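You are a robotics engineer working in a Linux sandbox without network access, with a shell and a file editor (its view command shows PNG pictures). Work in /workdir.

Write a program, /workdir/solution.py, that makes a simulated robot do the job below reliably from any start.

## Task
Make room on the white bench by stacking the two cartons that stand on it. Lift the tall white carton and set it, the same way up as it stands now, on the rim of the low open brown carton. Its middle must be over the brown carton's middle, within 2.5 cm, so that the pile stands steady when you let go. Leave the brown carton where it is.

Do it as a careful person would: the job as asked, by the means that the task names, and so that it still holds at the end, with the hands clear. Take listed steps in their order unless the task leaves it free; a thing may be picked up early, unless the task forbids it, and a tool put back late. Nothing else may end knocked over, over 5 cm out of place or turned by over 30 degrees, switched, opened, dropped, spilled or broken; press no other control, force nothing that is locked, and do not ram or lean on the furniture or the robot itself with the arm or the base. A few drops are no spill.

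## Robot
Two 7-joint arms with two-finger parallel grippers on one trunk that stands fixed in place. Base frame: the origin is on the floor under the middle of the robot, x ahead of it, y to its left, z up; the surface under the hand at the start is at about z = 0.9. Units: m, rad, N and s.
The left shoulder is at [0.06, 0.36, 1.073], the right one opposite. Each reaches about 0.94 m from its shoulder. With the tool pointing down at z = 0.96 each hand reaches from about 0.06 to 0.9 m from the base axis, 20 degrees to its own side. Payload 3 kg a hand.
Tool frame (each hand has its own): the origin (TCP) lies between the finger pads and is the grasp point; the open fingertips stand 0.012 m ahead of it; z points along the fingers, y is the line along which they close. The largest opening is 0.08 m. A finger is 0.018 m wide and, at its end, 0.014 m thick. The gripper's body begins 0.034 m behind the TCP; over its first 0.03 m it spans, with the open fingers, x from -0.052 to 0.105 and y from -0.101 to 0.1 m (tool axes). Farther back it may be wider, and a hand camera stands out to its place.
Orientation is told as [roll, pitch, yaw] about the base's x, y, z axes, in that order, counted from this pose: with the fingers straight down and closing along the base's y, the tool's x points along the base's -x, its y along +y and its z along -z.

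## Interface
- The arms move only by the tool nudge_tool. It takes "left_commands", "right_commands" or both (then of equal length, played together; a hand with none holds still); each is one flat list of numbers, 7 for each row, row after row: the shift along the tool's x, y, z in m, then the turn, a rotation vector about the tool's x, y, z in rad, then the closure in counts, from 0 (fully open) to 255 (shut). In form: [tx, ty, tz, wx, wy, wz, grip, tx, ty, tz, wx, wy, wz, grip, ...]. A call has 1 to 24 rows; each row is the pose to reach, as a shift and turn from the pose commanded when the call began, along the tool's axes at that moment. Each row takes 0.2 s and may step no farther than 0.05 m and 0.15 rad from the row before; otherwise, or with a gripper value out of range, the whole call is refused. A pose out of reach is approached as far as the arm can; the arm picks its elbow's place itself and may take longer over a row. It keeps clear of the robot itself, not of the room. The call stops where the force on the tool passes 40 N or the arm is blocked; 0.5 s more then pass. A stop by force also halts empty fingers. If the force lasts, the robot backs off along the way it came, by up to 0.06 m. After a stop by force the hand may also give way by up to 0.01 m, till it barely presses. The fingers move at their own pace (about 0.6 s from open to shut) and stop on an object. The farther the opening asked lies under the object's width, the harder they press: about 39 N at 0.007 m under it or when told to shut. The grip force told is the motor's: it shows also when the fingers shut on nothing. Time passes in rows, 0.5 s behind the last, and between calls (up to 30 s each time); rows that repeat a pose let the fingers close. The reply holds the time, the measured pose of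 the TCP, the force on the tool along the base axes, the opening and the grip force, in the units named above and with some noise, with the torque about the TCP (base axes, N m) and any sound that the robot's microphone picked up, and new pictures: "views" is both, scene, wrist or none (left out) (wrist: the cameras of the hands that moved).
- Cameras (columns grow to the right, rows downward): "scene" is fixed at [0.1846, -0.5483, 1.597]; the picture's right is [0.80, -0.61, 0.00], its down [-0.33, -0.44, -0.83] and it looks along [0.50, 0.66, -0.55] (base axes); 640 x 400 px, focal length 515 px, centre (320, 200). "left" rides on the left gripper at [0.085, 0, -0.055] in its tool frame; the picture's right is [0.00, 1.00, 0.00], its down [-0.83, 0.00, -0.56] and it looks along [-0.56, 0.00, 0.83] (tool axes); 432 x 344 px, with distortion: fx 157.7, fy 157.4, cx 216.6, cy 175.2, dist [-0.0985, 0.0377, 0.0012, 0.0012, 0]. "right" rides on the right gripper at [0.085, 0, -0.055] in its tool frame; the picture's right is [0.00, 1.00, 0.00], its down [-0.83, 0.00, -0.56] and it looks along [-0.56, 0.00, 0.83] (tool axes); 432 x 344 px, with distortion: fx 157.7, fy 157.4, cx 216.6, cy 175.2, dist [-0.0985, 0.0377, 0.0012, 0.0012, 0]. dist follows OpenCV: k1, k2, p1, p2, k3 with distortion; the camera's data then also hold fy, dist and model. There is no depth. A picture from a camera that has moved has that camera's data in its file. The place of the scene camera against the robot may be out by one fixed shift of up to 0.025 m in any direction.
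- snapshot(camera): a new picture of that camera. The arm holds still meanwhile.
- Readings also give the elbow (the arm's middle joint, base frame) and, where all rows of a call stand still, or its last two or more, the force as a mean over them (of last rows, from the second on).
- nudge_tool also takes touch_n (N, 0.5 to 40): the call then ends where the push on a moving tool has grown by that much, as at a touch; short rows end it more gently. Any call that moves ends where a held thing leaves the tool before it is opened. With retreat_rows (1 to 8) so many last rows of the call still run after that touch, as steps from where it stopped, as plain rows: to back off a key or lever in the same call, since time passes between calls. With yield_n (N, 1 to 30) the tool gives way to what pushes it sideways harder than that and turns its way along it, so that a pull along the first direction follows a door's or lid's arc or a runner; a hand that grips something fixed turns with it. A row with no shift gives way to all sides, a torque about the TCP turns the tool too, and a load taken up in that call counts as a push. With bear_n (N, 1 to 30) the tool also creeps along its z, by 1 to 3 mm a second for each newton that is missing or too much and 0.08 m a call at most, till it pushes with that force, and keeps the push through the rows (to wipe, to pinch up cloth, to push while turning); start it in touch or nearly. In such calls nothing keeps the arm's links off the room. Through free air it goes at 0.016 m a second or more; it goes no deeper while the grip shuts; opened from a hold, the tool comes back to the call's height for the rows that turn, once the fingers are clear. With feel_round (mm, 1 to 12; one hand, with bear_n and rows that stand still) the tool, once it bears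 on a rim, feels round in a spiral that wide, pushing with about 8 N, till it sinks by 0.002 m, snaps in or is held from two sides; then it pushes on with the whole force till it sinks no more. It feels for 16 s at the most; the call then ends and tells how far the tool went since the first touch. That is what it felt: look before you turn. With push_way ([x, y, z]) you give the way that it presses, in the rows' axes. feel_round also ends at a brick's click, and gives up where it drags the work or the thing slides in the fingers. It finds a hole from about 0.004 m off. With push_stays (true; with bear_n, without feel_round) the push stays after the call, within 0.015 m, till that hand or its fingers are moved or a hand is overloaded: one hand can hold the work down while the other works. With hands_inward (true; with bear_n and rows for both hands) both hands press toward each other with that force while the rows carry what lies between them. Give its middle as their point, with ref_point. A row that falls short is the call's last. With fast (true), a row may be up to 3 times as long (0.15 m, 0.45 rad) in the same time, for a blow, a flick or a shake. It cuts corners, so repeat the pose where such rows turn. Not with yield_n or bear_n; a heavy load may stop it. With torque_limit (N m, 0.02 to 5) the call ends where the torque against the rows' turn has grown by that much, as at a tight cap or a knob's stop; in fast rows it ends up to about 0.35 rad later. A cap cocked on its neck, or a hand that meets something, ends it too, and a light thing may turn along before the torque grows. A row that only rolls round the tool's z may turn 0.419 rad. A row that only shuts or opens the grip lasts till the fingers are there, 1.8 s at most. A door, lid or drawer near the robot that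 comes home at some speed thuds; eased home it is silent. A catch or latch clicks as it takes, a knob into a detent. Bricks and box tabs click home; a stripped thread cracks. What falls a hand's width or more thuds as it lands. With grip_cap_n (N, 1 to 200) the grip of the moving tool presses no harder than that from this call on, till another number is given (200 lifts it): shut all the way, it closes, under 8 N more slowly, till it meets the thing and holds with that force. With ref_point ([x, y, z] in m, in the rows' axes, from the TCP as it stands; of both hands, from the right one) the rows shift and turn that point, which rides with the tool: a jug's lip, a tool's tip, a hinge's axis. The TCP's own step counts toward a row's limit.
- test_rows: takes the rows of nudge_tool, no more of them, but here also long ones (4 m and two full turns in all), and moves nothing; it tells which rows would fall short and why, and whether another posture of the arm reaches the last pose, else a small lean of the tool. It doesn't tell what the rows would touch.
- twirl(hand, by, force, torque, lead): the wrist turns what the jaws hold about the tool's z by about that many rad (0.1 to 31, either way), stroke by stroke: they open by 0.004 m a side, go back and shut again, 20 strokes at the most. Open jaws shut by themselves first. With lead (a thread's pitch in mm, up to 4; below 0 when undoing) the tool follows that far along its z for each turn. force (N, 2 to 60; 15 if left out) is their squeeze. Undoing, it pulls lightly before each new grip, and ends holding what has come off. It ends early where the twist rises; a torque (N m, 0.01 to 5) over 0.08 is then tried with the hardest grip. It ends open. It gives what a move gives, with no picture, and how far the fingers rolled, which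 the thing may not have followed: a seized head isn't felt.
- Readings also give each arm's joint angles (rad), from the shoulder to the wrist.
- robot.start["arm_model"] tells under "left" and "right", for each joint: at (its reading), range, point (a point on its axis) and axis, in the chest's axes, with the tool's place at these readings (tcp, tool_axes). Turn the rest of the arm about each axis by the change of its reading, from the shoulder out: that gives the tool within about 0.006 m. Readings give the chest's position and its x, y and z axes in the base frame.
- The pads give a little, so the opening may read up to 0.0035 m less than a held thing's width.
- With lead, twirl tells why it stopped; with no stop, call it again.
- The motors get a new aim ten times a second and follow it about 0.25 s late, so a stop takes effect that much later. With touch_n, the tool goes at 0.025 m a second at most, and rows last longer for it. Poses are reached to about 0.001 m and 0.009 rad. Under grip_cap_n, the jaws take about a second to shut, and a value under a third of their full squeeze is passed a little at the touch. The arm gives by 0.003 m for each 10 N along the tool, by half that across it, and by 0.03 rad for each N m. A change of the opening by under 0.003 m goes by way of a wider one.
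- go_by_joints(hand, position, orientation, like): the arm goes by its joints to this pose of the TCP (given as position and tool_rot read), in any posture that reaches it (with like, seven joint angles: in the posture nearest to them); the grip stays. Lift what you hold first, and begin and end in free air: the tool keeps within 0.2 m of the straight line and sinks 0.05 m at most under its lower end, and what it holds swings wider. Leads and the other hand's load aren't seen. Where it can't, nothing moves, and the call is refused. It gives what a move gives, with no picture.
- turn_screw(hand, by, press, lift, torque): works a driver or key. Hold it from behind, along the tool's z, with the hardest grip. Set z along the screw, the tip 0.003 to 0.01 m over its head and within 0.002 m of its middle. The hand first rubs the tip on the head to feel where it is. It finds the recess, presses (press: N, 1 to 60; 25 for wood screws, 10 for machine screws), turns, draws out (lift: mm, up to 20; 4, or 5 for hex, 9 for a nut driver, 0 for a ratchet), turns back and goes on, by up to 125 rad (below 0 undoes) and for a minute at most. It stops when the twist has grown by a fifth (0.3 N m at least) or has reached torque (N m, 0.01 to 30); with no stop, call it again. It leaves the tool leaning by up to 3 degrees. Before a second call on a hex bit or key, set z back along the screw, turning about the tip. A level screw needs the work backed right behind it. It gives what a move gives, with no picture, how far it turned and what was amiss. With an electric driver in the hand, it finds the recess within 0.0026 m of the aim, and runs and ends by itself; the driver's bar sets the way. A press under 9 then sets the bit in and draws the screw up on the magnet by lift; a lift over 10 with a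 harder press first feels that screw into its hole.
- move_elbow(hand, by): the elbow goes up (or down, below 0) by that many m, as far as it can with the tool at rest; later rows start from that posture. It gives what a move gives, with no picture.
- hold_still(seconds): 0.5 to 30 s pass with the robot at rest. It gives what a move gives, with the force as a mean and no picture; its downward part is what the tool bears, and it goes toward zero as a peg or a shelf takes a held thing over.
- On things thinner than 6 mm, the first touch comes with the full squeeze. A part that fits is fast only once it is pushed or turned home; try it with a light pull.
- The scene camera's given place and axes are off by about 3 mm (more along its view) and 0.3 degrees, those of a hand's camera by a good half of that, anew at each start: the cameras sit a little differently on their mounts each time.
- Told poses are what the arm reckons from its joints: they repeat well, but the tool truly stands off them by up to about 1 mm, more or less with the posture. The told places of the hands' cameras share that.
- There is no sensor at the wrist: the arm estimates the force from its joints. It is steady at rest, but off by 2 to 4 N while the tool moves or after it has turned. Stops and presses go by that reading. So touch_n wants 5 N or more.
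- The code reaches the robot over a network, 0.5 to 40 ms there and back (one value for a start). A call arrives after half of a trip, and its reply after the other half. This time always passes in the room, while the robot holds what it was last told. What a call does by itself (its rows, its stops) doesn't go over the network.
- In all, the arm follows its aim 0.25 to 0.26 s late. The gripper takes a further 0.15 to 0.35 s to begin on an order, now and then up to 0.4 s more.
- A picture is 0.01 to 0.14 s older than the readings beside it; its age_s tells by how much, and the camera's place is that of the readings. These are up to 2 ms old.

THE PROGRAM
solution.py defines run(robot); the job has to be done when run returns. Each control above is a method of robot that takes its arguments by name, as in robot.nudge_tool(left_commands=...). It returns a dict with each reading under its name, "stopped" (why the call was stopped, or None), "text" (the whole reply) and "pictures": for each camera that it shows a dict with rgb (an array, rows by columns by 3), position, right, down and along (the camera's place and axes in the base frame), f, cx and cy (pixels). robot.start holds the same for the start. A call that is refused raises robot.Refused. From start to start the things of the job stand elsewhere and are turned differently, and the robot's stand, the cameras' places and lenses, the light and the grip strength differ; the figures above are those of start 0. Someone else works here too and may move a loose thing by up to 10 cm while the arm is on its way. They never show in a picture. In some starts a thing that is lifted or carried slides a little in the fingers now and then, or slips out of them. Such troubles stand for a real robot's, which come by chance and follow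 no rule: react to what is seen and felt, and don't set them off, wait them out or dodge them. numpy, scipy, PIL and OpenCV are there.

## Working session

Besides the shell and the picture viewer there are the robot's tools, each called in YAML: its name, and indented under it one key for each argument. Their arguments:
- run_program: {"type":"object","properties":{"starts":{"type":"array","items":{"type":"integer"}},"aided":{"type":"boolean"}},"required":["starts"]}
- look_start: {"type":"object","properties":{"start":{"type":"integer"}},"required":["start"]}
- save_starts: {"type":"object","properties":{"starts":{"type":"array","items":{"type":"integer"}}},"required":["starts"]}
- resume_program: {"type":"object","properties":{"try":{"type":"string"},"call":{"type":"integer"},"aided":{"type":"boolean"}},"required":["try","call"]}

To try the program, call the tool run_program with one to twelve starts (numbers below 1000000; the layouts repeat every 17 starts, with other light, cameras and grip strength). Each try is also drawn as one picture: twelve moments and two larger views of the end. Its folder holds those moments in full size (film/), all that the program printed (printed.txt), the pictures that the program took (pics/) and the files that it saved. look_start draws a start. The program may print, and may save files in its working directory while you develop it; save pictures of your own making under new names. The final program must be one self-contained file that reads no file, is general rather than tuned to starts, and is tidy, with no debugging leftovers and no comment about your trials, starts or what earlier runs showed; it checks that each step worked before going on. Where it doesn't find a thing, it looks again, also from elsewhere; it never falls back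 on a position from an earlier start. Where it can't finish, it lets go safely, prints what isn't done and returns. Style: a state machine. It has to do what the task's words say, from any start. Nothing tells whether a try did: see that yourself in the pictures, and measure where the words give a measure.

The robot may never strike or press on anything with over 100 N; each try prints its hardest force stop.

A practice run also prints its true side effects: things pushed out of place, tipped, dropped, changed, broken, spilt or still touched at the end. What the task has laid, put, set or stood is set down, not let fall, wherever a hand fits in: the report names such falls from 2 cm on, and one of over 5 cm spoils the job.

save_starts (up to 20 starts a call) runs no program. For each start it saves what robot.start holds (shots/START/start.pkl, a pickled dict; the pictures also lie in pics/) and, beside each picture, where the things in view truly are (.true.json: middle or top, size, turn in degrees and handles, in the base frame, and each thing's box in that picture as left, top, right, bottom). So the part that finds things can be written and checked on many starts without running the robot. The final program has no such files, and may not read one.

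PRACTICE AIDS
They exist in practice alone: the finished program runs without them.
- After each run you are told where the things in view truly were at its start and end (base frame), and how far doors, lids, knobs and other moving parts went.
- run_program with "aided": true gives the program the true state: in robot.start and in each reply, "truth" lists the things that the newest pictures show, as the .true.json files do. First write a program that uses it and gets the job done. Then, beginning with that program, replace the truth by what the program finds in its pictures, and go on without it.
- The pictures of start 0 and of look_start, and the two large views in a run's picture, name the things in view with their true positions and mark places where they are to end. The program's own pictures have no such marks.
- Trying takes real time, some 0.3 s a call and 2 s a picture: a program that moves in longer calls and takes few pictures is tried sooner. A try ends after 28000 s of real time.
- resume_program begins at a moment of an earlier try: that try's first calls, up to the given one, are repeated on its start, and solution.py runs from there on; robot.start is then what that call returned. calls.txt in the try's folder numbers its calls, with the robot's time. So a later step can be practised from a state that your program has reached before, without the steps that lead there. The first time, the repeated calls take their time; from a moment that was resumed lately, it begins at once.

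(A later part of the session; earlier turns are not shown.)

```bash
cd /workdir && cat src/35_eyes.py src/40_job.py
```

```text
def hand_solids(width):
    """The gripper's body and fingers, in the tool's frame."""
    inner = width / 2 - 0.003
    fingers = [[(inner, -0.035), (inner + 0.032, -0.035), (inner + 0.018, 0.014), (inner, 0.014)],
               [(-inner - 0.032, -0.035), (-inner, -0.035), (-inner, 0.014), (-inner - 0.018, 0.014)]]
    return [box((-0.04, 0.031), (-0.105, 0.105), (-0.11, -0.037))] + [prism(f, 0, -0.012, 0.012) for f in fingers]


def limb(a, b, radius=0.07):
    axes = Rotation.align_vectors([b - a], [UP])[0].as_matrix()
    return placed([box((-radius, radius), (-radius, radius), (-radius, norm(b - a) + radius))],
                  pose(a, axes))


def robot_solids(reach, tools, widths, elbows, camera):
    """The parts of the robot that can hide things from a camera."""
    solids = []
    for hand, tool in tools.items():
        solids += placed(hand_solids(widths[hand]), tool)
        if hand != camera:
            wrist, flange = reach.wrist(hand, tool), transform(tool, [0, 0, -FLANGE_BACK])
            solids += placed([box((0.03, 0.11), (-0.025, 0.025), (-0.1, -0.035)),
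                              box((-0.055, 0.055), (-0.055, 0.055), (-0.2, -0.1))], tool)
            solids += limb(flange, wrist, 0.06) + limb(wrist, elbows[hand]) + limb(elbows[hand], reach.shoulder[hand])
    return solids


class Eyes:
    """Takes the pictures, and learns how far the scene camera stands from its given place."""

    def __init__(self, robot, arms):
        self.robot, self.arms = robot, arms
        self.evidence = np.zeros(len(SHIFTS))
        self.views = {}

    def look(self):
        arms = self.arms
        state = ({h: arms.measured(h) for h in HANDS}, {h: arms.width(h) for h in HANDS},
                 {h: np.array(arms.reading[h + "_elbow"]) for h in HANDS})
        self.views = {camera: View(self.robot.snapshot(camera=camera)["pictures"][camera],
                                   robot_solids(arms.reach, *state, camera)) for camera in (*HANDS, "scene")}
        self.scene_place = self.views["scene"].eye.copy()

    def trusted(self):
        """The last views; that of the scene camera only once its place is known."""
        if self.evidence.max() < 50:
            return [self.views[h] for h in HANDS]
        self.views["scene"].eye = self.scene_place + SHIFTS[self.evidence.argmax()]
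        return list(self.views.values())

    def calibrate(self, white, brown):
        if self.evidence.max() < 80:
            self.views["scene"].eye = self.scene_place
            self.evidence += shift_evidence(self.views["scene"], [(WHITE, white), (BROWN, brown)])

    def follow(self, shape, expected, others, freedom=LEVEL):
        """A sighting of a shape close to where it is expected."""
        return fit(shape, expected, self.trusted(), others, freedom)

    def best_of(self, shape, frames, others, freedom, pivot=None):
        return max((fit(shape, frame, self.trusted(), others, freedom, pivot) for frame in frames), key=merit)

    def in_hands(self, expected, others, places, freedom):
        """The white carton, held at two places of its own: as expected, unless it has clearly slid."""
        frames = [expected]
        for a, b in (places, places[::-1]):
            axis = np.cross(UP, b - a) / norm(b - a) ** 2
            frames += [expected @ pose(a, turn(axis, sunk)) @ pose(-a) for sunk in (0.012, 0.026)]
        still = fit(WHITE, expected, self.trusted(), others, STILL)
        slid = self.best_of(WHITE, frames, others, freedom, np.mean(places, 0))
        return slid if slid.merit > 1.15 * still.merit else still

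    def search(self, shape, heights, others):
        """The best sighting of an upright shape anywhere, with its foot at one of these heights."""
        frames = [frame for z in heights for frame in guesses(shape, z, self.trusted(), others, 5)]
        return self.best_of(shape, frames, others, LEVEL)

    def hunt(self, shape, around, others, pivot, shifts, turns):
        """The best sighting of a shape that may have shifted, and tipped about a point of its own."""
        return self.best_of(shape, tumbled(shape, around, pivot, shifts, turns, self.trusted()), others, FREE)


# ------------------------------------------------------------------- the job

def lookout(x, y, z, yaw=0):
    """Mirrored poses of the two hands, fingers down."""
    return {hand: pose([x, side * y, z], turn(UP, -side * np.radians(yaw)) @ TOOL_DOWN)
            for hand, side in zip(HANDS, (1, -1))}


LOOKOUTS = [lookout(0.42, 0.26, 1.38), lookout(0.36, 0.34, 1.42, 25), lookout(0.52, 0.2, 1.42),
            lookout(0.33, 0.17, 1.36)]
CENTRED = 0.016             # what is accepted of the 0.025 allowed, leaving the rest to the cameras' error
CONVINCING, CREDIBLE = 0.58, 0.48       # shares of the white carton's edges that the pictures must show
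MAX_TRIES, MAX_MISHAPS, MAX_REGRIPS = 8, 8, 2


class Job:
    """The state machine.  Each state is a method that returns the next, or None at the end.

    The plain way is survey, choose, approach, grip, carry, lower, release, withdraw,
    survey, inspect.  A mishap with the carton in hand leads to rescue, and from there
    on by regrasp, reroute, turn_back or lay_down.
    """

    def __init__(self, robot):
        self.robot, self.arms = robot, Arms(robot)
        self.eyes, self.reach = Eyes(robot, self.arms), self.arms.reach
        self.white = self.brown = None              # the cartons' poses as last seen
        self.posts = np.empty((0, 3))
        self.grips, self.route, self.blocked_routes = {}, None, []
        self.origin = None                          # where the carried carton can be put back
        self.waypoints, self.trail, self.returning = [], [], False
        self.tries = self.mishaps = self.regrips = 0
        self.failure = None

    def run(self):
        state = self.survey
        while state:
            try:
                state = state()
            except self.robot.Refused as refusal:
                state = None if self.failure else self.give_up(f"the robot refused a move ({refusal})")

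    # -- what is known

    @property
    def goal(self):
        return self.brown[:3, 3] + RIM_H * UP

    def offset(self):
        return norm((transform(self.white, [0, 0, HEIGHT / 2]) - self.goal)[:2])

    def support(self):
        """The height of the bench or the rim, if the white carton stands flat on it."""
        corners = transform(self.white, FOOT)[:, 2]
        heights = [BENCH_Z, self.goal[2]] if self.offset() < LOW_HALF_W else [BENCH_Z]
        return next((z for z in heights if abs(corners - z).max() < 0.011), None)

    def on_carton(self, hand):
        """The pose that a hand is told, in the white carton's frame."""
        return inv(self.white) @ self.arms.told[hand]

    def slide(self, hand):
        """How far the carton has sunk in a hand."""
        return self.on_carton(hand)[2, 3] - self.grips[hand].hold[2, 3]

    def pinching(self):
        """The hands that feel a wall between their fingers."""
        return [h for h, g in self.grips.items()
                if g.pinches and self.arms.closure[h] == SHUT and self.arms.width(h) > WALL / 2]

    def holders(self):
        """The pinching hands, and with them a hand that is seen to brace its wall."""
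        pinching = self.pinching()
        return pinching + [h for h, g in self.grips.items()
                           if pinching and not g.pinches and self.arms.closure[h] == SHUT and self.slide(h) < 0.04]

    def loose_hands(self):
        return [h for h in HANDS if h not in self.holders()]

    def barely_held(self):
        return any(self.slide(h) > 0.033 for h in HANDS)

    # -- looking

    def white_sightings(self, others):
        """Sightings of the white carton, from where it should be to ever wider searches."""
        pinching, places = self.pinching(), {h: self.on_carton(h)[:3, 3] for h in HANDS}
        if self.loose_hands():
            yield self.eyes.follow(WHITE, self.white, others, FREE)
        else:
            yield self.eyes.in_hands(self.white, others, list(places.values()), PINCHED if len(pinching) == 2 else FREE)
        for hand in pinching:
            yield self.eyes.hunt(WHITE, self.white, others, places[hand], [0.015, 0.015, 0.025], [0.55, 0.55, 0.25])
        if not pinching:
            yield self.eyes.search(WHITE, [BENCH_Z, self.goal[2]], others)
            fallen = standing(*self.white[:2, 3], min(self.white[2, 3], BENCH_Z + RIM_H / 2), yaw_of(self.white))
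            yield self.eyes.hunt(WHITE, fallen, others, HEIGHT / 2 * UP, [0.08, 0.08, 0.05], [0.45, 0.45, 0.35])

    def see_white(self):
        """Update the white carton's pose from the last pictures.  Returns whether it was found."""
        others, best = placed(BROWN.solids, self.brown), None
        for seen in self.white_sightings(others):
            best = max(best or seen, seen, key=merit)
            if best.edges > CONVINCING:
                break
        if best.edges < CREDIBLE or best.merit < 1.5:
            return False
        self.white = best.frame
        if not self.pinching() and self.support():
            upright = standing(*self.white[:2, 3], self.support(), yaw_of(self.white))
            self.white = self.eyes.follow(WHITE, upright, others).frame
        return True

    def see_brown(self):
        """Check on the brown carton, as far as it is in view.  Returns whether it has moved."""
        others = placed(WHITE.solids, self.white)
        here = seen = self.eyes.follow(BROWN, self.brown, others)
        if here.votes > 25 and here.merit < 1.5:
            elsewhere = self.eyes.search(BROWN, [BENCH_Z], others)
            if elsewhere.merit > 2 * here.merit:
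                seen = elsewhere
        moved = seen.merit > 1.5 and seen.doubt[:2].max() < 0.0015 and difference(seen.frame, self.brown)[0] > 0.009
        if moved or seen.merit > 4:
            self.brown = seen.frame
        return moved

    def find_cartons(self):
        """Find both cartons in the last pictures.  Returns whether that worked."""
        if self.white is not None:
            found = self.see_white()
            self.see_brown()
            return found
        white = self.eyes.search(WHITE, [BENCH_Z], [])
        brown = self.eyes.search(BROWN, [BENCH_Z], placed(WHITE.solids, white.frame))
        if white.merit > 2 and brown.merit > 1:
            self.white, self.brown = white.frame, brown.frame
        return self.white is not None

    # -- moving

    def can_carry(self, plan, start, lead_in):
        """Have the robot check a plan, after the given poses that lead to its grips."""
        route = subdivided(plan.route.poses(start, self.goal), 2)
        return self.arms.can_follow({h: lead_in[h] + [p @ g.hold for p in route] + [route[-1] @ g.hover]
                                     for h, g in plan.grips.items()})

    def present_grips(self):
        """The holders' grips as they have come to lie."""
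        return {h: self.grips[h].slid_to(self.on_carton(h)) for h in self.holders()}

    def find_route(self):
        """Choose a route from where the carton is, for the grips in use.  Returns whether there is one."""
        grips, start = {**self.grips, **self.present_grips()}, levelled(self.white)
        lead_in = {h: [self.white @ g.hover, self.white @ g.hold] if h in self.loose_hands()
                   else [self.arms.told[h]] * 2 for h, g in grips.items()}
        plans = ranked_plans(self.reach, start, self.brown, self.posts, [(0, *([grips[h]] for h in HANDS))])
        self.route = next((plan.route for plan in self.untried_first(plans)[:10] if self.can_carry(plan, start, lead_in)), None)
        return self.route is not None

    def untried_first(self, plans):
        return sorted(plans, key=lambda plan: plan.route in self.blocked_routes)

    def set_out(self):
        """Lay the route out in stages, each short enough to check by sight."""
        poses = self.route.poses(self.white, self.goal)
        self.waypoints, self.returning = [poses[1]], False
        for a, b in zip(poses[1:3], poses[2:4]):
            distance, angle = difference(a, b)
            self.waypoints += subdivided([a, b], int(np.ceil(max(distance / 0.09, angle / 0.4) - 0.02)))[1:]

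    def move_carton(self, target, stride, **options):
        """Take the carton from where it was last seen to the target, and look where it is then.

        Returns what ended the move early, or None.
        """
        arms = self.arms
        paths = arms.carrying_paths(self.white, target, {h: g.hold for h, g in self.present_grips().items()}, stride)
        if not arms.can_follow(paths):
            return "out of reach"
        hand = self.pinching()[0]
        in_hand = inv(self.on_carton(hand))
        trouble = arms.follow(paths, **options)
        self.white = arms.told[hand] @ in_hand if trouble else target
        if not self.loose_hands():
            self.eyes.look()
            self.see_white()
        if self.barely_held():
            arms.rest()
        return trouble

    def draw_back(self, hands):
        """Take hands out the way they came in."""
        if hands:
            self.arms.go({h: self.arms.told[h] @ inv(self.grips[h].ready) @ self.grips[h].hover for h in hands}, 0.02)

    # -- states

    def survey(self):
        """Find both cartons from above, and from other places if need be."""
        for tools in LOOKOUTS:
            self.arms.go(tools)
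            self.eyes.look()
            self.posts = np.unique(np.vstack([self.posts, find_posts([self.eyes.views[h] for h in HANDS])]), axis=0)
            if self.find_cartons():
                self.eyes.calibrate(self.white, self.brown)
                return self.inspect if self.support() == self.goal[2] else self.choose
        return self.give_up("the cartons were not found")

    def choose(self):
        """Pick grips and a route that the robot can follow, and go above the carton."""
        arms = self.arms
        self.tries += 1
        if self.tries > MAX_TRIES:
            return self.give_up("it was tried too often")
        plans = ranked_plans(self.reach, self.white, self.brown, self.posts, WAYS_TO_HOLD)
        for plan in self.untried_first(plans)[:40]:
            hovers = plan.tools(self.white, "hover")
            above = {h: gate(self.reach, h, arms.told[h], hovers[h], self.white) for h in HANDS}
            if all(tool is not None for tool in above.values()) and self.can_carry(
                    plan, self.white, {h: self.reach.free_path(h, arms.told[h], above[h], 5) + [hovers[h]] for h in HANDS}):
                self.grips, self.route, self.trail = plan.grips, plan.route, []
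                return self.withdraw if arms.go(above) else self.approach
        return self.give_up("no way was found to reach both cartons")

    def approach(self):
        """Bring the loose hands to their grips by stages, looking before each."""
        for stage, options in (("hover", {"stride": 0.03}), ("ready", {"stride": 0.01, "touch_n": 12})):
            before = self.white
            self.eyes.look()
            found = self.see_white()
            if not found or difference(before, self.white)[0] > 0.02 or self.see_brown():
                break
            self.eyes.calibrate(self.white, self.brown)
            if self.arms.go({h: self.white @ getattr(self.grips[h], stage) for h in self.loose_hands()}, **options):
                break
        else:
            return self.grip
        return self.rescue if self.holders() else self.withdraw

    def grip(self):
        """Shut the fingers and press the brace home; feel that each hand has its wall."""
        arms, hands = self.arms, self.loose_hands()
        self.origin = self.white if self.support() else None
        arms.set_fingers({h: SHUT for h in hands})
        for hand in sorted(hands, key=lambda h: not self.grips[h].pinches):
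            if self.grips[hand].pinches:
                has_wall = WALL / 2 < arms.width(hand) < 3 * WALL
            else:
                idle = arms.force(hand)
                arms.go({hand: self.white @ self.grips[hand].hold}, 0.005)
                has_wall = (idle - arms.force(hand)) @ self.white[:3, 1] > 4
            if not has_wall:
                return self.rescue
        self.eyes.look()
        if not self.see_white() or self.loose_hands():
            return self.rescue
        if self.see_brown():
            return self.reroute
        self.set_out()
        return self.carry

    def carry(self):
        """One stage of the way, then a look at both cartons."""
        target = self.waypoints.pop(0)
        trouble = self.move_carton(target, 0.02)
        if trouble and not self.loose_hands():
            self.blocked_routes.append(self.route)
        if trouble or self.loose_hands():
            return self.rescue
        if not self.returning:
            self.trail.append(target)
            if self.see_brown():
                return self.reroute
            near_origin = self.origin is not None and len(self.trail) <= len(self.waypoints)
            if self.barely_held() and near_origin and self.regrips < MAX_REGRIPS:
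                self.regrips += 1
                return self.turn_back
        return self.carry if self.waypoints else self.lower

    def lower(self):
        """Set the carton down by touch, and see that it stands."""
        target = self.origin if self.returning else standing(*self.goal, yaw_of(self.white))
        if self.move_carton(shifted(target, 0.016 * UP), 0.01):
            return self.rescue
        for _ in range(3):
            if self.loose_hands():
                break
            self.move_carton(shifted(target, -0.015 * UP), 0.004, touch_n=6)
            if self.support() and not self.loose_hands():
                return self.release
        return self.rescue

    def release(self):
        """Ease the brace off, then open the pinches."""
        arms = self.arms
        for hand, grip in self.grips.items():
            if not grip.pinches:
                arms.go({hand: arms.told[hand] @ inv(grip.hold) @ grip.ready}, 0.005)
        arms.set_fingers({h: OPEN for h, g in self.grips.items() if g.pinches})
        return self.withdraw

    def withdraw(self):
        """Take both hands off the carton and up above it."""
        arms = self.arms
        self.draw_back(HANDS)
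        self.eyes.look()
        self.see_white()
        self.see_brown()
        above = {h: gate(self.reach, h, LOOKOUTS[0][h], arms.told[h], self.white) for h in HANDS}
        arms.go({h: shifted(arms.told[h], 0.06 * UP) if tool is None else tool for h, tool in above.items()})
        arms.closure = {h: OPEN for h in HANDS}
        return None if self.failure else self.survey

    def inspect(self):
        """Look under the white carton from the side, to see that the pile is centred."""
        arms = self.arms
        hand = max(HANDS, key=lambda h: norm(self.goal - self.reach.shoulder[h]))
        x, y, _ = self.goal - self.reach.shoulder[hand]
        tool = standing(*self.goal, np.arctan2(y, x)) @ pose([-0.33, 0, 0.11], turn([0, -1, 0], 0.5) @ TOOL_DOWN)
        home = arms.told[hand]
        path = self.reach.free_path(hand, home, tool, 8)
        centres, radii = self.reach.balls(hand, np.array(path))
        room = min((distance_from_carton(self.white, centres) - radii).min(), distance_from_posts(self.posts, centres, radii))
        if room > 0.03 and arms.can_follow({hand: path}):
            arms.go({hand: tool})
            self.eyes.look()
            self.see_white()
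            self.see_brown()
            arms.go({hand: home})
        return None if self.support() == self.goal[2] and self.offset() < CENTRED else self.choose

    def rescue(self):
        """After a mishap: see where the carton has come to be, and which hands still have it."""
        self.mishaps += 1
        self.arms.rest()
        self.eyes.look()
        found = self.see_white()
        if not self.holders() or (found and self.support()):
            return self.release
        self.see_brown()
        if self.mishaps > MAX_MISHAPS:
            return self.lay_down
        if self.loose_hands():
            return self.regrasp if found else self.lay_down
        return self.lay_down if self.returning else self.reroute

    def regrasp(self):
        """The carton hangs from one hand: make the other ready to take its wall again."""
        hands = self.loose_hands()
        self.arms.go({h: self.arms.told[h] @ pose([0, 0, -0.025]) for h in hands}, 0.02)
        self.arms.set_fingers({h: OPEN for h in hands})
        return self.approach if self.find_route() else self.lay_down

    def reroute(self):
        """Find a new route with the carton in hand."""
        if self.find_route():
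            self.set_out()
            return self.carry
        return self.lay_down if self.origin is None else self.turn_back

    def turn_back(self):
        """Take the carton back to where it stood, to grip it anew."""
        self.waypoints, self.trail, self.returning = self.trail[::-1], [], True
        return self.carry if self.waypoints else self.lower

    def lay_down(self):
        """Lower the carton where it is, until something bears it."""
        arms, holds = self.arms, {h: self.grips[h].hold for h in self.holders()}
        self.draw_back(self.loose_hands())
        flat = standing(*self.white[:2, 3], BENCH_Z - 0.01, yaw_of(self.white))
        if holds:
            arms.follow(arms.carrying_paths(self.white, flat, holds, 0.005), touch_n=9)
        return self.release

    def give_up(self, reason):
        """Returns the state from which to end with the hands clear."""
        self.failure = reason
        return self.lay_down if self.grips and SHUT in self.arms.closure.values() else None


def run(robot):
    job = Job(robot)
    job.run()
    if job.failure:
        print(f"Not done: the white carton is not known to stand centred on the brown one, as {job.failure}.")
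    else:
        print(f"The white carton stands on the brown one, {job.offset() * 1000:.0f} mm from its middle.")
```

```bash
cd /workdir && ls dev runs shots 2>/dev/null | head -120; cat dev/lib.py dev/harness.py dev/t20.py dev/t18.py dev/sum.py dev/short.sh build.sh
```

```text
dev:
aided_driver.py
common.py
data.py
exp_lib.py
harness.py
lib.py
meas.py
ov1.py
plan_eval.py
reach.py
short.sh
src_v1
sum.py
t1.py
t10.py
t11.py
t12.py
t13.py
t14.py
t15.py
t16.py
t17.py
t18.py
t19.py
t2.py
t20.py
t3.py
t4.py
t5.py
t6.py
t7.py
t8.py
t9.py

runs:
002_start4
003_start1
004_start1
005_start4
006_start1
007_start0
007_start2
007_start4
007_start5
008_start10
008_start14
008_start15
008_start28
008_start29
008_start3
008_start33
008_start6
008_start7
008_start9
009_start1
009_start13
009_start8
010_start0
011_start1
011_start5
012_start1
012_start11
012_start12
012_start16
012_start17
012_start5

shots:
0
1
10
11
12
13
14
15
16
2
3
4
5
6
7
8
9
import sys,time,pickle; sys.path.insert(0,'/workdir/dev')
import glob as _g
for _f in sorted(_g.glob('/workdir/src/*.py')): exec(compile(open(_f).read(),_f,'exec'))
import data,common
REACH=Reach(common.start(0))
CAM=pose([.085,0,-.055],np.array([[0,1,0],[-.8269,0,-.5623],[-.5623,0,.8269]]).T)
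def tool_of(p): return pose(p['position'],np.array([p['right'],p['down'],p['along']]).T)@np.linalg.inv(CAM)
def views_of(pics,widths={'left':.08,'right':.08}):
    tools={h:tool_of(pics[h]) for h in HANDS}
    elbows={h:REACH.balls(h,tools[h])[0][0] for h in HANDS}
    return {c:View(p,robot_solids(REACH,tools,widths,elbows,c)) for c,p in pics.items()}
def run_views(run,n,**k): return views_of({c:data.pic(run,n,c) for c in ('scene','left','right')},**k)
def true_frames(L): return standing(*L['w'][:2],L['foot'],np.radians(L['wyaw'])),standing(*L['b'],.9,np.radians(L['byaw']))@pose([0,-.004,0])
def err(f,t,sym=False):
    d=np.linalg.inv(t)@f; a=np.degrees(yaw_of(d))
    if sym: a=(a+90)%180-90
    return '(%5.1f %5.1f %5.1f %6.1f°)'%(*(d[:3,3]*1000),a)
def draw(view,items,k=1,col=((0,0,255),(255,0,0),(0,200,0))):
    im=cv2.resize(np.ascontiguousarray(view.picture['rgb'][:,:,::-1]),None,fx=k,fy=k,interpolation=cv2.INTER_CUBIC)
    solids=[s for sh,f in items for s in placed(sh.solids,f)]
    for (sh,f),c in zip(items,col):
        P=transform(f,sh.points); P=P[view.sees(P,solids)]
        for u in view.project(P)[0]: cv2.circle(im,tuple(int(round(v)) for v in (u+.5)*k-.5),1,c,-1)
    return im
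def row(ims,h=344): return np.hstack([cv2.resize(i,(int(round(i.shape[1]*h/i.shape[0])),h),interpolation=cv2.INTER_AREA) for i in ims])
def seq(r):
    ns=sorted(int(f[-13:-10]) for f in _g.glob(f'/workdir/runs/{r}/pics/*_scene.png'))
    L=[l for l in data.log(r) if l['tag'] in('above','hover','ready','carry','out')]
    return list(zip(ns[-len(L):],L))
def desc(p):
    def g(x):
        for w,(c,a,b) in enumerate(WAYS_TO_HOLD):
            if any(x is y for y in a): return 'way%d L%d'%(w,[x is y for y in a].index(True))
            if any(x is y for y in b): return 'R%d'%[x is y for y in b].index(True)
    return '%s %s turn %d draw %.2f'%(g(p.grips['left']),g(p.grips['right']),round(np.degrees(p.route.turn)),p.route.draw)
def rec_views(run,n,shift=(0,0,-.013)):
    """views of the look whose first snapshot is call n (or the first look after it)"""
    rec=pickle.load(open(f'/workdir/runs/{run}/rec.pkl','rb'))
    while rec[n-1][1]!='snapshot': n+=1
    rd=[r for k,nm,a,r in rec[:n] if 'left_position' in r][-1]
    tools={h:pose(rd[h+'_position'],Rotation.from_euler('xyz',rd[h+'_tool_rot']).as_matrix()@TOOL_DOWN) for h in HANDS}
    st=(tools,{h:rd[h+'_grip_width'] for h in HANDS},{h:np.array(rd[h+'_elbow']) for h in HANDS})
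    nums=sorted(int(f.split('/')[-1][:3]) for f in _g.glob(f'/workdir/runs/{run}/pics/*.png'))[3:]; k=sum(r[1]=='snapshot' for r in rec[:n-1])
    V={c:View(data.pic(run,nums[k+i],c),robot_solids(REACH,*st,c)) for i,c in enumerate((*HANDS,'scene'))}
    V['scene'].eye+=shift
    return V,tools
def fs(T):
    r=Rotation.from_matrix(turn(UP,-yaw_of(T))@T[:3,:3]).as_rotvec(); c=transform(T,[0,0,.109])
    return '(%.3f %.3f %.3f low %.3f y%.1f t%.1f,%.1f)'%(*c,lowest(T),np.degrees(yaw_of(T)),*np.degrees(r[:2]))

def lowest(c): return transform(c,FOOT)[:,2].min()
import re as _re
def looks(run):
    """(first call of look, true centre, yaw, tilt, foot, brown xy, brown yaw), and the camera shift"""
    out=[];shift=(0,0,-.013)
    for l in open(f'/workdir/runs/{run}/log.txt'):
        m=_re.match(r'\s*#(\d+) TRUE (\[.*?\]) (\S+) tilt (\S+) foot (\S+) \| b (\[.*?\]) (\S+)',l)
        if m: out.append((int(m[1])-2,np.array(eval(m[2])),float(m[3]),float(m[4]),float(m[5]),eval(m[6]),float(m[7])))
        m=_re.match(r'\s*shift \[(.*?)\]',l)
        if m: shift=np.array(m[1].split(),float)/1000
    return out,shift


# ---- dev harness
import pickle as _pk, time as _time
def _log(*a):
    with open('log.txt','a') as f: print(*a,file=f)
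def _f(T):
    if T is None: return '-'
    r=Rotation.from_matrix(turn(UP,-yaw_of(T))@T[:3,:3]).as_rotvec()
    c=transform(T,[0,0,.109])
    return '(%.3f %.3f z%.3f y%.1f t%.1f,%.1f)'%(c[0],c[1],T[2,3],np.degrees(yaw_of(T)),*np.degrees(r[:2]))
def _desc(p):
    def g(x):
        for w,(c,a,b) in enumerate(WAYS_TO_HOLD):
            if any(x is y for y in a): return 'way%d L%d'%(w,[x is y for y in a].index(True))
            if any(x is y for y in b): return 'R%d'%[x is y for y in b].index(True)
    return '%s %s %s'%(g(p.grips['left']),g(p.grips['right']),p.route and 'turn %d draw %.2f'%(round(np.degrees(p.route.turn)),p.route.draw))
class _Rec:
    def __init__(s,robot): s._r=robot; s.start=robot.start; s.Refused=robot.Refused; s.n=0; s.known={}; s.rec=[]; s.last=robot.start
    def __getattr__(s,name):
        def call(**k):
            r=getattr(s._r,name)(**k); s.n+=1
            s.known.update({t['name']:t for t in r.get('truth',[])})
            s.rec.append((s.n,name,k,{a:b for a,b in r.items() if a!='pictures'}))
            _pk.dump(s.rec,open('rec.pkl','wb'))
            if name=='test_rows': 'short' in r['text'] and _log('   #%d test'%s.n,r['text'][:150].replace('\n',' '))
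            elif name!='snapshot':
                snd=[v for a,v in r.items() if 'sound' in a or 'heard' in a]
                _log('   #%d t%.1f %s'%(s.n,r['clock'],name[:5]),*['%s %.1f'%(np.round(r[h+'_wrist_force']).astype(int).tolist(),r[h+'_grip_width']*1000) for h in HANDS],(r['stopped'] or '')[:110],*snd)
            elif k['camera']=='scene' and s.known:
                w,b=s.known.get('narrow parts carton'),s.known.get('small carton')
                if w and b: _log('   #%d TRUE'%s.n,w['centre'],w['yaw'],'tilt',w['tilt'],'foot',w['foot_top_z'][0],'| b',b['centre'][:2],b['yaw'])
            return r
        return call
def _wrap(cls,name,show):
    f=getattr(cls,name)
    def g(s,*a,**k):
        r=f(s,*a,**k); show(s,r,a,k); return r
    g.__name__=name; setattr(cls,name,g)
_depth=[0]
def _sight(tag):
    def show(s,r,a,k):
        if _depth[0]==0: _log('     %s %s %s e%.2f c%.2f n%d m%.1f d%.1f v%d'%(tag,a[0].colour,_f(r.frame),r.edges,r.colours,r.votes,r.merit,r.doubt[:2].max()*1000,len(s.trusted())))
    return show
_wrap(Eyes,'follow',_sight('follow'))
_wrap(Eyes,'in_hands',lambda s,r,a,k:_sight('follow')(s,r,(WHITE,),k))
for _n in ('search','hunt'):
  if hasattr(Eyes,_n):
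    def _mk(_s,_n):
        def _search(s,*a,**k):
            _depth[0]+=1; r=_s(s,*a,**k); _depth[0]-=1; _sight(_n)(s,r,a,k); return r
        return _search
    setattr(Eyes,_n,_mk(getattr(Eyes,_n),_n))
_wrap(Eyes,'calibrate',lambda s,r,a,k:_log('     shift',(SHIFTS[s.evidence.argmax()]*1000).round(),round(s.evidence.max())))
for _n in ('survey','choose','approach','grip','carry','lower','release','withdraw','inspect','rescue','regrasp','reroute','turn_back','lay_down'):
    _wrap(Job,_n,(lambda n:lambda s,r,a,k:_log('%s -> %s'%(n,getattr(r,'__name__',r)),_desc(s) if n in('choose','regrasp','reroute') and s.grips else '',
        {h:round(s.slide(h)*1000) for h in HANDS} if n in('carry','grip','lower','rescue') else '', 'offset %.1f'%(s.offset()*1000) if n in('inspect','lower') else ''))(_n))
_run=run
def run(robot):
    t=_time.time(); _run(_Rec(robot)); _log('real time %.0f'%(_time.time()-t))
from t18 import *
import glob,os
runs=[os.path.basename(r) for r in sorted(glob.glob('/workdir/runs/012_*'))]+['011_start5']
runs=runs[int(sys.argv[1])::2]
rng=np.random.default_rng(0)
for run in runs:
    L,sh=looks(run); idx=list(range(1,len(L))) if 'start12' not in run else [1,2]
    out=[]
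    for i in idx:
        if L[i][3]>3: continue
        V,W,B=case(run,i); vs=list(V.values()); o=placed(WHITE.solids,W)
        here=fit(BROWN,B,vs,o,LEVEL)
        if here.votes<25 or (here.merit>2.5): continue
        a=rng.uniform(0,6.3); A=shifted(B,rng.uniform(.025,.06)*np.array([np.cos(a),np.sin(a),0]))@standing(0,0,0,rng.uniform(-.2,.2))
        best=max((fit(BROWN,f,vs,o,LEVEL) for f in tumbled(BROWN,A,np.zeros(3),[.08,.08,0],[0,0,.4],vs)),key=merit)
        wrong=fit(BROWN,A,vs,o,LEVEL)
        out.append('%d%s: true m%.1f n%d|old m%.1f|hunt m%.1f %dmm d%.1f'%(i,'S' if i==len(L)-1 else '',here.merit,here.votes,wrong.merit,best.merit,1000*difference(best.frame,B)[0],1000*best.doubt[:2].max()))
    print(run,*out,sep='\n   ')
from lib import *
def crop(v,items,c,size,out=400):
    k=4; im=draw(v,items,k,col=((0,0,255),(255,0,0))); u=(v.project(np.array([c]))[0][0]*k).astype(int)
    h=int(size*k*v.picture['f']/norm(c-v.eye)); im=cv2.copyMakeBorder(im,2000,2000,2000,2000,0); u=np.clip(u,-1000,3500)+2000
    return cv2.resize(im[u[1]-h:u[1]+h,u[0]-h:u[0]+h],(out,out),interpolation=cv2.INTER_AREA)
def draw(view,items,k=1,col=((0,0,255),(255,0,0),(0,200,0))):
    im=cv2.resize(np.ascontiguousarray(view.picture['rgb'][:,:,::-1]),None,fx=k,fy=k,interpolation=cv2.INTER_CUBIC)
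    solids=[s for sh,f in items for s in placed(sh.solids,f)]
    sh,f=items[0]; P=transform(f,sh.points); P=P[view.sees(P,solids)]
    for u in view.project(P)[0]: cv2.circle(im,tuple(int(round(v)) for v in (u+.5)*k-.5),2,(255,255,0),-1)
    return im
def case(run,i):
    L,sh=looks(run); n,c,yaw,tilt,foot,b,by=L[i]
    V,tools=rec_views(run,n,sh); W=standing(c[0],c[1],c[2]-.109,np.radians(yaw)); B=standing(*b,.9,np.radians(by))@pose([0,-.004,0])
    return V,W,B
if __name__=='__main__':
    ims=[]
    for run,i,cams in (('012_start12',1,('left','right','scene')),('012_start5',-1,('right',)),('012_start11',-1,('right','scene')),('012_start16',-1,('right','scene'))):
        V,W,B=case(run,i)
        ims+=[crop(V[c],[(BROWN,B),(WHITE,W)],B[:3,3]+UP*.04,.16) for c in cams]
    cv2.imwrite('pics/m1.png',np.vstack([np.hstack(ims[:4]),np.hstack(ims[4:])]))
import sys,glob,re
for d in sorted(glob.glob(f'/workdir/runs/{sys.argv[1]}_start*'),key=lambda d:int(d.split('start')[-1])):
    try: L=open(d+'/log.txt').read().split('\n')
    except Exception as e: print(d,e); continue
    st=[l.split(' ->')[0] for l in L if ' -> ' in l]
    seq=[]
    for s in st:
        if seq and seq[-1][0]==s: seq[-1][1]+=1
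        else: seq.append([s,1])
    txt=' '.join(s[:4]+(str(n) if n>1 else '') for s,n in seq)
    txt=re.sub(r'^surv choo appr grip carr\d+ lowe rele with surv insp$','plain',txt)
    plan=[re.sub(r'.*-> \w+ ','',l).strip() for l in L if l.startswith('choose')]
    sl=[max(map(int,re.findall(r': (-?\d+)',l))) for l in L if l.startswith('carry')]
    W=[l for l in L if 'follow white' in l]; e=[float(re.search(r' e(\d\.\d+)',l)[1]) for l in W]
    B=[l for l in L if 'follow brown' in l]
    print(d.split('_')[-1],txt,'|',plan[:1],'slide',max(sl,default=0),'e>=%.2f'%min(e,default=0),'hunts',sum('hunt' in l for l in L),'short',sum(' test ' in l for l in L),'lastB',re.search(r'e\d.*',B[-1])[0] if B else '',L[-2])
#!/bin/bash
grep -v "follow brown\|shift \|follow white" /workdir/runs/$1/log.txt | cut -c1-150 | awk '/TRUE/{t=$0; sub(/^ *#[0-9]+ TRUE/,"",t); last=t; next} /->/{print $0, "|", substr(last,1,50); next} {print}' | sed 's/  */ /g'
#!/bin/bash
cd /workdir
if [ "$1" = final ]; then cat src/*.py > solution.py; else cat src/*.py dev/harness.py "$@" > solution.py; fi
python3 -c "import ast;ast.parse(open('/workdir/solution.py').read())" && wc -l solution.py
```

```bash
cd /workdir && cat dev/t1.py; dev/short.sh 012_start12 | head -60
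```

```text
from lib import *
def cases():
    for r in data.RUNS: yield r,run_views(r,1),true_frames(data.log(r)[1])
    for s in range(17):
        T=common.truth(s);w,b=T['narrow parts carton'],T['small carton']
        yield 'shot%d'%s,views_of(common.start(s)['pictures']),true_frames(dict(w=w['centre'],wyaw=w['yaw'],foot=.9,b=b['centre'][:2],byaw=b['yaw']))
if __name__=='__main__':
  for name,V,(tw,tb) in cases():
    hv=[V['left'],V['right']]; t0=time.time()
    out=name.ljust(12)
    for sh,t in ((WHITE,tw),(BROWN,tb)):
        G=guesses(sh,.9,hv,[],6)
        S=[fit(sh,g,hv,[] if sh is WHITE else placed(WHITE.solids,tw)) for g in G]
        o=np.argsort([-s.merit for s in S]); b=S[o[0]]
        rival=max([s.merit for s in S if difference(s.frame,b.frame)[0]>.01 or (sh is WHITE and difference(s.frame,b.frame)[1]>.2)]+[0])
        out+=' | #%d %s e %.2f c %.2f n %3d m %.2f rival %.2f'%(o[0],err(b.frame,t,sh is BROWN),b.edges,b.colours,b.votes,b.merit,rival)
    print(out,'%.1fs'%(time.time()-t0))
 #1 t1.7 nudge [1, -2, -1] 80.1 [1, 0, -1] 80.1 
 search white (0.456 -0.189 z0.900 y134.5 t-0.0,0.0) e0.70 c0.99 n215 m6.4 d0.4 v2
 search brown (0.573 0.166 z0.900 y116.2 t0.0,0.0) e0.55 c1.00 n103 m3.0 d0.8 v2
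survey -> choose | [0.459, -0.188, 1.009] 135.0 tilt 0 foot 0.9 | b 
 #6 t9.8 nudge [3, 0, 3] 80.1 [1, 0, 0] 80.1 
choose -> approach way0 L0 R1 turn 0 draw 0.00 | [0.459, -0.188, 1.009] 135.0 tilt 0 foot 0.9 | b 
approach -> withdraw | [0.459, -0.188, 1.009] 135.0 tilt 0 foot 0.9 | b 
 #10 t11.6 nudge [3, 0, 3] 80.1 [1, 0, 0] 80.1 
 #14 t12.8 nudge [3, 0, 4] 80.1 [0, 1, 0] 80.1 
withdraw -> survey | [0.459, -0.188, 1.009] 135.0 tilt 0 foot 0.9 | b 
 #15 t17.1 nudge [0, -1, 0] 80.1 [1, -1, -2] 80.1 
survey -> choose | [0.459, -0.188, 1.009] 135.0 tilt 0 foot 0.9 | b 
 #20 t22.8 nudge [3, 0, 4] 80.1 [1, 1, 0] 80.1 
choose -> approach way0 L0 R1 turn 0 draw 0.00 | [0.459, -0.188, 1.009] 135.0 tilt 0 foot 0.9 | b 
approach -> withdraw | [0.459, -0.188, 1.009] 135.0 tilt 0 foot 0.9 | b 
 #24 t24.4 nudge [3, -1, 4] 80.1 [1, 0, 0] 80.1 
 #28 t25.4 nudge [3, -1, 4] 80.1 [1, 0, 0] 80.1 
withdraw -> survey | [0.459, -0.188, 1.009] 135.0 tilt 0 foot 0.9 | b 
 #29 t29.8 nudge [2, -1, -2] 80.1 [0, 0, -2] 80.1 
survey -> choose | [0.459, -0.188, 1.009] 135.0 tilt 0 foot 0.9 | b 
 #34 t35.4 nudge [2, 1, 6] 80.1 [0, 0, 0] 80.1 
choose -> approach way0 L0 R1 turn 0 draw 0.00 | [0.459, -0.188, 1.009] 135.0 tilt 0 foot 0.9 | b 
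approach -> withdraw | [0.459, -0.188, 1.009] 135.0 tilt 0 foot 0.9 | b 
 #38 t37.0 nudge [4, 0, 4] 80.1 [2, 0, -2] 80.1 
 search brown (0.584 0.167 z0.900 y117.2 t-0.0,0.0) e0.36 c0.98 n61 m0.9 d1.0 v3
 #42 t38.8 nudge [4, 0, 4] 80.1 [1, 0, -1] 80.1 
withdraw -> survey | [0.459, -0.188, 1.009] 135.0 tilt 0 foot 0.9 | b 
 #43 t43.1 nudge [1, 0, 0] 80.1 [0, 1, 0] 80.1 
survey -> choose | [0.459, -0.188, 1.009] 135.0 tilt 0 foot 0.9 | b 
 #48 t48.5 nudge [3, 1, 4] 80.1 [1, 2, 0] 80.1 
choose -> approach way0 L0 R1 turn 0 draw 0.00 | [0.459, -0.188, 1.009] 135.0 tilt 0 foot 0.9 | b 
approach -> withdraw | [0.459, -0.188, 1.009] 135.0 tilt 0 foot 0.9 | b 
 #52 t50.2 nudge [4, 0, 4] 80.1 [2, 1, -1] 80.1 
 #56 t51.3 nudge [4, 0, 4] 80.1 [2, 0, -1] 80.1 
withdraw -> survey | [0.459, -0.188, 1.009] 135.0 tilt 0 foot 0.9 | b 
 #57 t55.8 nudge [1, -1, -2] 80.1 [0, 0, -1] 80.1 
survey -> choose | [0.459, -0.188, 1.009] 135.0 tilt 0 foot 0.9 | b 
 #62 t61.6 nudge [4, 1, 3] 80.1 [2, 2, 2] 80.1 
choose -> approach way0 L0 R1 turn 0 draw 0.00 | [0.459, -0.188, 1.009] 135.0 tilt 0 foot 0.9 | b 
approach -> withdraw | [0.459, -0.188, 1.009] 135.0 tilt 0 foot 0.9 | b 
 #66 t63.4 nudge [3, 0, 3] 80.1 [2, 1, 0] 80.1 
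 #70 t64.5 nudge [3, 0, 4] 80.1 [2, 1, 0] 80.1 
withdraw -> survey | [0.459, -0.188, 1.009] 135.0 tilt 0 foot 0.9 | b 
 #71 t68.8 nudge [1, 0, -1] 80.1 [-1, 0, -2] 80.1 
survey -> choose | [0.459, -0.188, 1.009] 135.0 tilt 0 foot 0.9 | b 
 #76 t74.3 nudge [3, 2, 4] 80.1 [2, 1, 1] 80.1 
choose -> approach way0 L0 R1 turn 0 draw 0.00 | [0.459, -0.188, 1.009] 135.0 tilt 0 foot 0.9 | b 
approach -> withdraw | [0.459, -0.188, 1.009] 135.0 tilt 0 foot 0.9 | b 
 #80 t75.9 nudge [4, 1, 4] 80.1 [2, 1, 1] 80.1 
 #84 t76.9 nudge [4, 1, 4] 80.1 [1, 1, 1] 80.1 
withdraw -> survey | [0.459, -0.188, 1.009] 135.0 tilt 0 foot 0.9 | b 
 #85 t81.3 nudge [2, -1, -1] 80.1 [0, 0, -1] 80.1 
survey -> choose | [0.459, -0.188, 1.009] 135.0 tilt 0 foot 0.9 | b 
 #90 t86.8 nudge [3, -1, 2] 80.1 [1, 1, 1] 80.1 
choose -> approach way0 L0 R1 turn 0 draw 0.00 | [0.459, -0.188, 1.009] 135.0 tilt 0 foot 0.9 | b 
approach -> withdraw | [0.459, -0.188, 1.009] 135.0 tilt 0 foot 0.9 | b 
 #94 t88.5 nudge [3, 1, 4] 80.1 [2, 2, 0] 80.1 
 #98 t89.6 nudge [4, 1, 4] 80.1 [2, 2, 0] 80.1 
withdraw -> survey | [0.459, -0.188, 1.009] 135.0 tilt 0 foot 0.9 | b 
 #99 t94.0 nudge [1, -2, -1] 80.1 [0, -1, -1] 80.1 
```

```bash
cd /workdir && sed -i 's/placed(WHITE.solids,tw)) for g in G\]/placed(WHITE.solids,tw),LEVEL) for g in G]/' dev/t1.py && cd dev && time python3 t1.py; head -30 ../runs/012_start12/log.txt
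```

```text
007_start0   | #0 (  2.9  -0.3  -0.0   -0.2°) e 0.60 c 1.00 n 194 m 4.83 rival 2.51 | #0 ( -2.8   1.9   0.0   -0.6°) e 0.54 c 0.99 n 109 m 2.94 rival 0.14 2.0s
007_start2   | #1 ( -1.8  -0.2  -0.0   -1.6°) e 0.55 c 1.00 n 210 m 4.32 rival 0.81 | #0 (  2.0  -0.7  -0.0    1.2°) e 0.44 c 0.97 n  97 m 1.80 rival 0.34 2.1s
007_start4   | #1 ( -1.7  -1.8  -0.0   -0.6°) e 0.72 c 1.00 n 221 m 6.97 rival 1.81 | #0 ( -1.6  -0.3  -0.0   -1.4°) e 0.50 c 1.00 n 105 m 2.54 rival 0.17 1.8s
007_start5   | #0 (  1.0   1.1  -0.0   -0.1°) e 0.48 c 1.00 n 213 m 3.31 rival 0.93 | #0 (  3.7   0.2  -0.0   -0.6°) e 0.54 c 1.00 n  95 m 2.84 rival 0.00 1.7s
008_start10  | #1 (  1.7  -1.0  -0.0    0.3°) e 0.72 c 0.99 n 196 m 6.44 rival 1.15 | #0 (  1.4   3.3  -0.0   -2.4°) e 0.45 c 1.00 n  76 m 1.71 rival 0.00 1.8s
008_start14  | #1 (  2.8  -1.7  -0.0    0.6°) e 0.62 c 0.93 n 196 m 4.56 rival 0.63 | #0 (  2.8   3.0  -0.0   -0.3°) e 0.40 c 0.97 n 103 m 1.44 rival 0.00 1.7s
008_start15  | #0 ( -1.8  -0.6   0.0   -0.5°) e 0.59 c 1.00 n 162 m 4.31 rival 2.38 | #0 ( -3.1   2.0   0.0   -0.8°) e 0.60 c 1.00 n  97 m 3.48 rival 0.05 1.8s
008_start28  | #0 (  1.1   2.6  -0.0    0.1°) e 0.70 c 1.00 n 218 m 6.65 rival 1.96 | #0 ( -3.6   6.0  -0.0   -0.3°) e 0.58 c 0.99 n  96 m 3.16 rival 0.09 2.1s
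008_start29  | #0 (  0.5   1.6   0.0   -0.5°) e 0.69 c 0.99 n 215 m 6.39 rival 1.60 | #0 ( -1.7   6.9  -0.0   -0.1°) e 0.54 c 1.00 n 101 m 2.94 rival 0.16 1.7s
008_start3   | #0 (  0.7   0.7  -0.0   -0.5°) e 0.50 c 1.00 n 168 m 3.29 rival 0.47 | #0 (  3.1   1.8  -0.0    0.0°) e 0.49 c 1.00 n 110 m 2.49 rival 0.02 1.7s
008_start33  | #0 ( -0.7   4.0  -0.0   -0.2°) e 0.63 c 1.00 n 241 m 5.90 rival 0.57 | #0 (  5.6  -1.3  -0.0   -0.1°) e 0.48 c 0.97 n 103 m 2.17 rival 0.40 1.9s
008_start6   | #1 (  0.9  -2.6  -0.0   -0.7°) e 0.52 c 0.83 n 171 m 2.43 rival 1.36 | #0 (  2.7   4.6   0.0   -0.8°) e 0.43 c 0.99 n  97 m 1.80 rival 0.00 1.8s
008_start7   | #0 ( -1.0  -0.3  -0.0    1.1°) e 0.55 c 0.93 n 191 m 3.53 rival 1.07 | #0 ( -1.2  -1.5  -0.0    0.3°) e 0.51 c 1.00 n 101 m 2.61 rival 0.30 1.7s
008_start9   | #0 (  0.9   1.0  -0.0    0.3°) e 0.71 c 0.52 n 188 m 1.70 rival 0.35 | #0 (  5.0  -2.8  -0.0    0.1°) e 0.43 c 1.00 n  76 m 1.55 rival 0.29 1.9s
shot0        | #0 (  2.3  -0.5  -0.0    0.1°) e 0.59 c 1.00 n 208 m 4.84 rival 0.74 | #0 ( -2.4   2.5   0.0   -0.4°) e 0.53 c 1.00 n 124 m 3.17 rival 0.53 1.7s
shot1        | #0 ( -0.8   0.6  -0.0    0.1°) e 0.70 c 1.00 n  80 m 4.01 rival 0.83 | #0 ( -2.1   1.4  -0.0   -0.3°) e 0.59 c 1.00 n 100 m 3.38 rival 0.41 1.6s
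shot2        | #1 ( -2.3  -1.9  -0.0   -0.6°) e 0.68 c 1.00 n 207 m 6.13 rival 1.55 | #0 (  1.1  -1.0  -0.0    0.4°) e 0.56 c 0.98 n 125 m 3.35 rival 0.15 1.7s
shot3        | #0 ( -1.9   0.6  -0.0    1.1°) e 0.58 c 1.00 n 162 m 4.15 rival 1.37 | #0 (  3.1   1.1  -0.0    0.1°) e 0.59 c 1.00 n 152 m 4.19 rival 0.08 1.8s
shot4        | #1 ( -0.9  -2.6  -0.0   -0.5°) e 0.76 c 1.00 n 223 m 7.58 rival 2.76 | #0 ( -1.0   0.0  -0.0   -1.1°) e 0.55 c 1.00 n 130 m 3.38 rival 0.35 2.5s
shot5        | #0 ( -2.5   0.4  -0.0    0.3°) e 0.65 c 1.00 n 208 m 5.74 rival 1.49 | #0 (  2.8  -1.2   0.0   -0.6°) e 0.69 c 1.00 n  77 m 3.84 rival 0.05 2.3s
shot6        | #1 ( -0.8  -2.2   0.0   -0.4°) e 0.60 c 0.89 n 194 m 3.80 rival 1.43 | #0 ( -4.0   1.7   0.0   -0.6°) e 0.59 c 0.99 n 122 m 3.73 rival 0.52 2.5s
shot7        | #0 (  0.0  -1.0  -0.0    0.3°) e 0.70 c 1.00 n 232 m 6.85 rival 1.83 | #0 ( -2.8   0.9   0.0   -0.1°) e 0.52 c 0.99 n 129 m 2.99 rival 0.27 2.4s
shot8        | #0 ( -0.1  -1.1   0.0   -0.3°) e 0.73 c 1.00 n 235 m 7.44 rival 0.66 | #0 ( -2.4  -0.2  -0.0   -0.2°) e 0.53 c 1.00 n 107 m 2.95 rival 0.00 2.5s
shot9        | #0 (  0.0   1.5  -0.0    0.2°) e 0.76 c 0.99 n 196 m 7.10 rival 1.56 | #0 (  3.2  -1.6  -0.0   -1.0°) e 0.50 c 0.97 n  85 m 2.21 rival 0.45 2.5s
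shot10       | #1 (  1.1  -0.7  -0.0    0.2°) e 0.79 c 0.94 n 105 m 4.95 rival 2.84 | #0 (  2.1   0.7   0.0   -0.3°) e 0.53 c 1.00 n 128 m 3.15 rival 0.02 2.4s
shot11       | #0 (  3.8  -1.2   0.0    0.4°) e 0.63 c 1.00 n 220 m 5.60 rival 0.67 | #0 (  1.8   7.8   0.0    0.3°) e 0.60 c 1.00 n  62 m 2.75 rival 0.12 2.1s
shot12       | #0 (  1.2  -0.1  -0.0   -0.2°) e 0.56 c 1.00 n 142 m 3.68 rival 0.32 | #0 (  1.3   4.8   0.0   -0.3°) e 0.62 c 1.00 n 127 m 4.18 rival 0.71 2.5s
shot13       | #1 (  3.7  -0.9   0.0    0.1°) e 0.76 c 1.00 n 216 m 7.52 rival 2.30 | #0 (  1.7   7.2   0.0   -0.5°) e 0.50 c 0.99 n 103 m 2.45 rival 0.44 2.5s
shot14       | #1 (  2.3  -1.4  -0.0    0.6°) e 0.61 c 0.84 n 183 m 3.50 rival 2.48 | #0 (  1.8   2.5  -0.0   -0.7°) e 0.55 c 1.00 n 120 m 3.27 rival 0.01 2.3s
shot15       | #0 ( -1.0  -0.1   0.0   -1.3°) e 0.60 c 1.00 n 202 m 4.99 rival 1.55 | #0 ( -0.2   2.3   0.0   -0.3°) e 0.65 c 1.00 n 135 m 4.66 rival 0.52 2.4s
shot16       | #0 ( -0.1   1.6  -0.0    0.0°) e 0.63 c 1.00 n 172 m 4.97 rival 0.94 | #0 (  2.0  -0.4  -0.0    0.8°) e 0.56 c 0.95 n  75 m 2.41 rival 0.00 2.7s
   #1 t1.7 nudge [1, -2, -1] 80.1 [1, 0, -1] 80.1 
   #4 TRUE [0.459, -0.188, 1.009] 135.0 tilt 0 foot 0.9 | b [0.573, 0.166] 117.0
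     search white (0.456 -0.189 z0.900 y134.5 t-0.0,0.0) e0.70 c0.99 n215 m6.4 d0.4 v2
     search brown (0.573 0.166 z0.900 y116.2 t0.0,0.0) e0.55 c1.00 n103 m3.0 d0.8 v2
     shift [ -4.  -6. -14.] 102
survey -> choose   
   #6 t9.8 nudge [3, 0, 3] 80.1 [1, 0, 0] 80.1 
choose -> approach way0 L0 R1 turn 0 draw 0.00  
   #9 TRUE [0.459, -0.188, 1.009] 135.0 tilt 0 foot 0.9 | b [0.573, 0.166] 117.0
     follow white (0.461 -0.187 z0.897 y134.4 t-0.2,0.1) e0.71 c1.00 n195 m6.5 d0.4 v3
     follow white (0.461 -0.188 z0.900 y134.3 t0.0,-0.0) e0.64 c1.00 n193 m5.5 d0.4 v3
     follow brown (0.584 0.167 z0.900 y115.2 t0.0,0.0) e0.51 c0.98 n49 m1.7 d0.9 v3
approach -> withdraw   
   #10 t11.6 nudge [3, 0, 3] 80.1 [1, 0, 0] 80.1 
   #13 TRUE [0.459, -0.188, 1.009] 135.0 tilt 0 foot 0.9 | b [0.573, 0.166] 117.0
     follow white (0.461 -0.186 z0.896 y134.4 t-0.1,-0.2) e0.67 c0.98 n245 m6.3 d0.4 v3
     follow white (0.461 -0.187 z0.900 y134.3 t0.0,-0.0) e0.61 c0.97 n244 m5.3 d0.3 v3
     follow brown (0.584 0.169 z0.900 y114.4 t0.0,0.0) e0.47 c0.98 n62 m1.7 d0.8 v3
   #14 t12.8 nudge [3, 0, 4] 80.1 [0, 1, 0] 80.1 
withdraw -> survey   
   #15 t17.1 nudge [0, -1, 0] 80.1 [1, -1, -2] 80.1 
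   #18 TRUE [0.459, -0.188, 1.009] 135.0 tilt 0 foot 0.9 | b [0.573, 0.166] 117.0
     follow white (0.456 -0.188 z0.900 y134.5 t-0.4,-0.1) e0.77 c1.00 n369 m9.9 d0.3 v3
     follow white (0.456 -0.188 z0.900 y134.5 t-0.0,-0.0) e0.76 c1.00 n370 m9.7 d0.2 v3
     follow brown (0.573 0.168 z0.900 y116.7 t0.0,0.0) e0.49 c1.00 n138 m2.8 d0.7 v3
     shift [ -4.  -6. -14.] 102
survey -> choose   
   #20 t22.8 nudge [3, 0, 4] 80.1 [1, 1, 0] 80.1 
choose -> approach way0 L0 R1 turn 0 draw 0.00  
   #23 TRUE [0.459, -0.188, 1.009] 135.0 tilt 0 foot 0.9 | b [0.573, 0.166] 117.0
real	1m7.281s
user	1m6.551s
sys	0m0.563s
```

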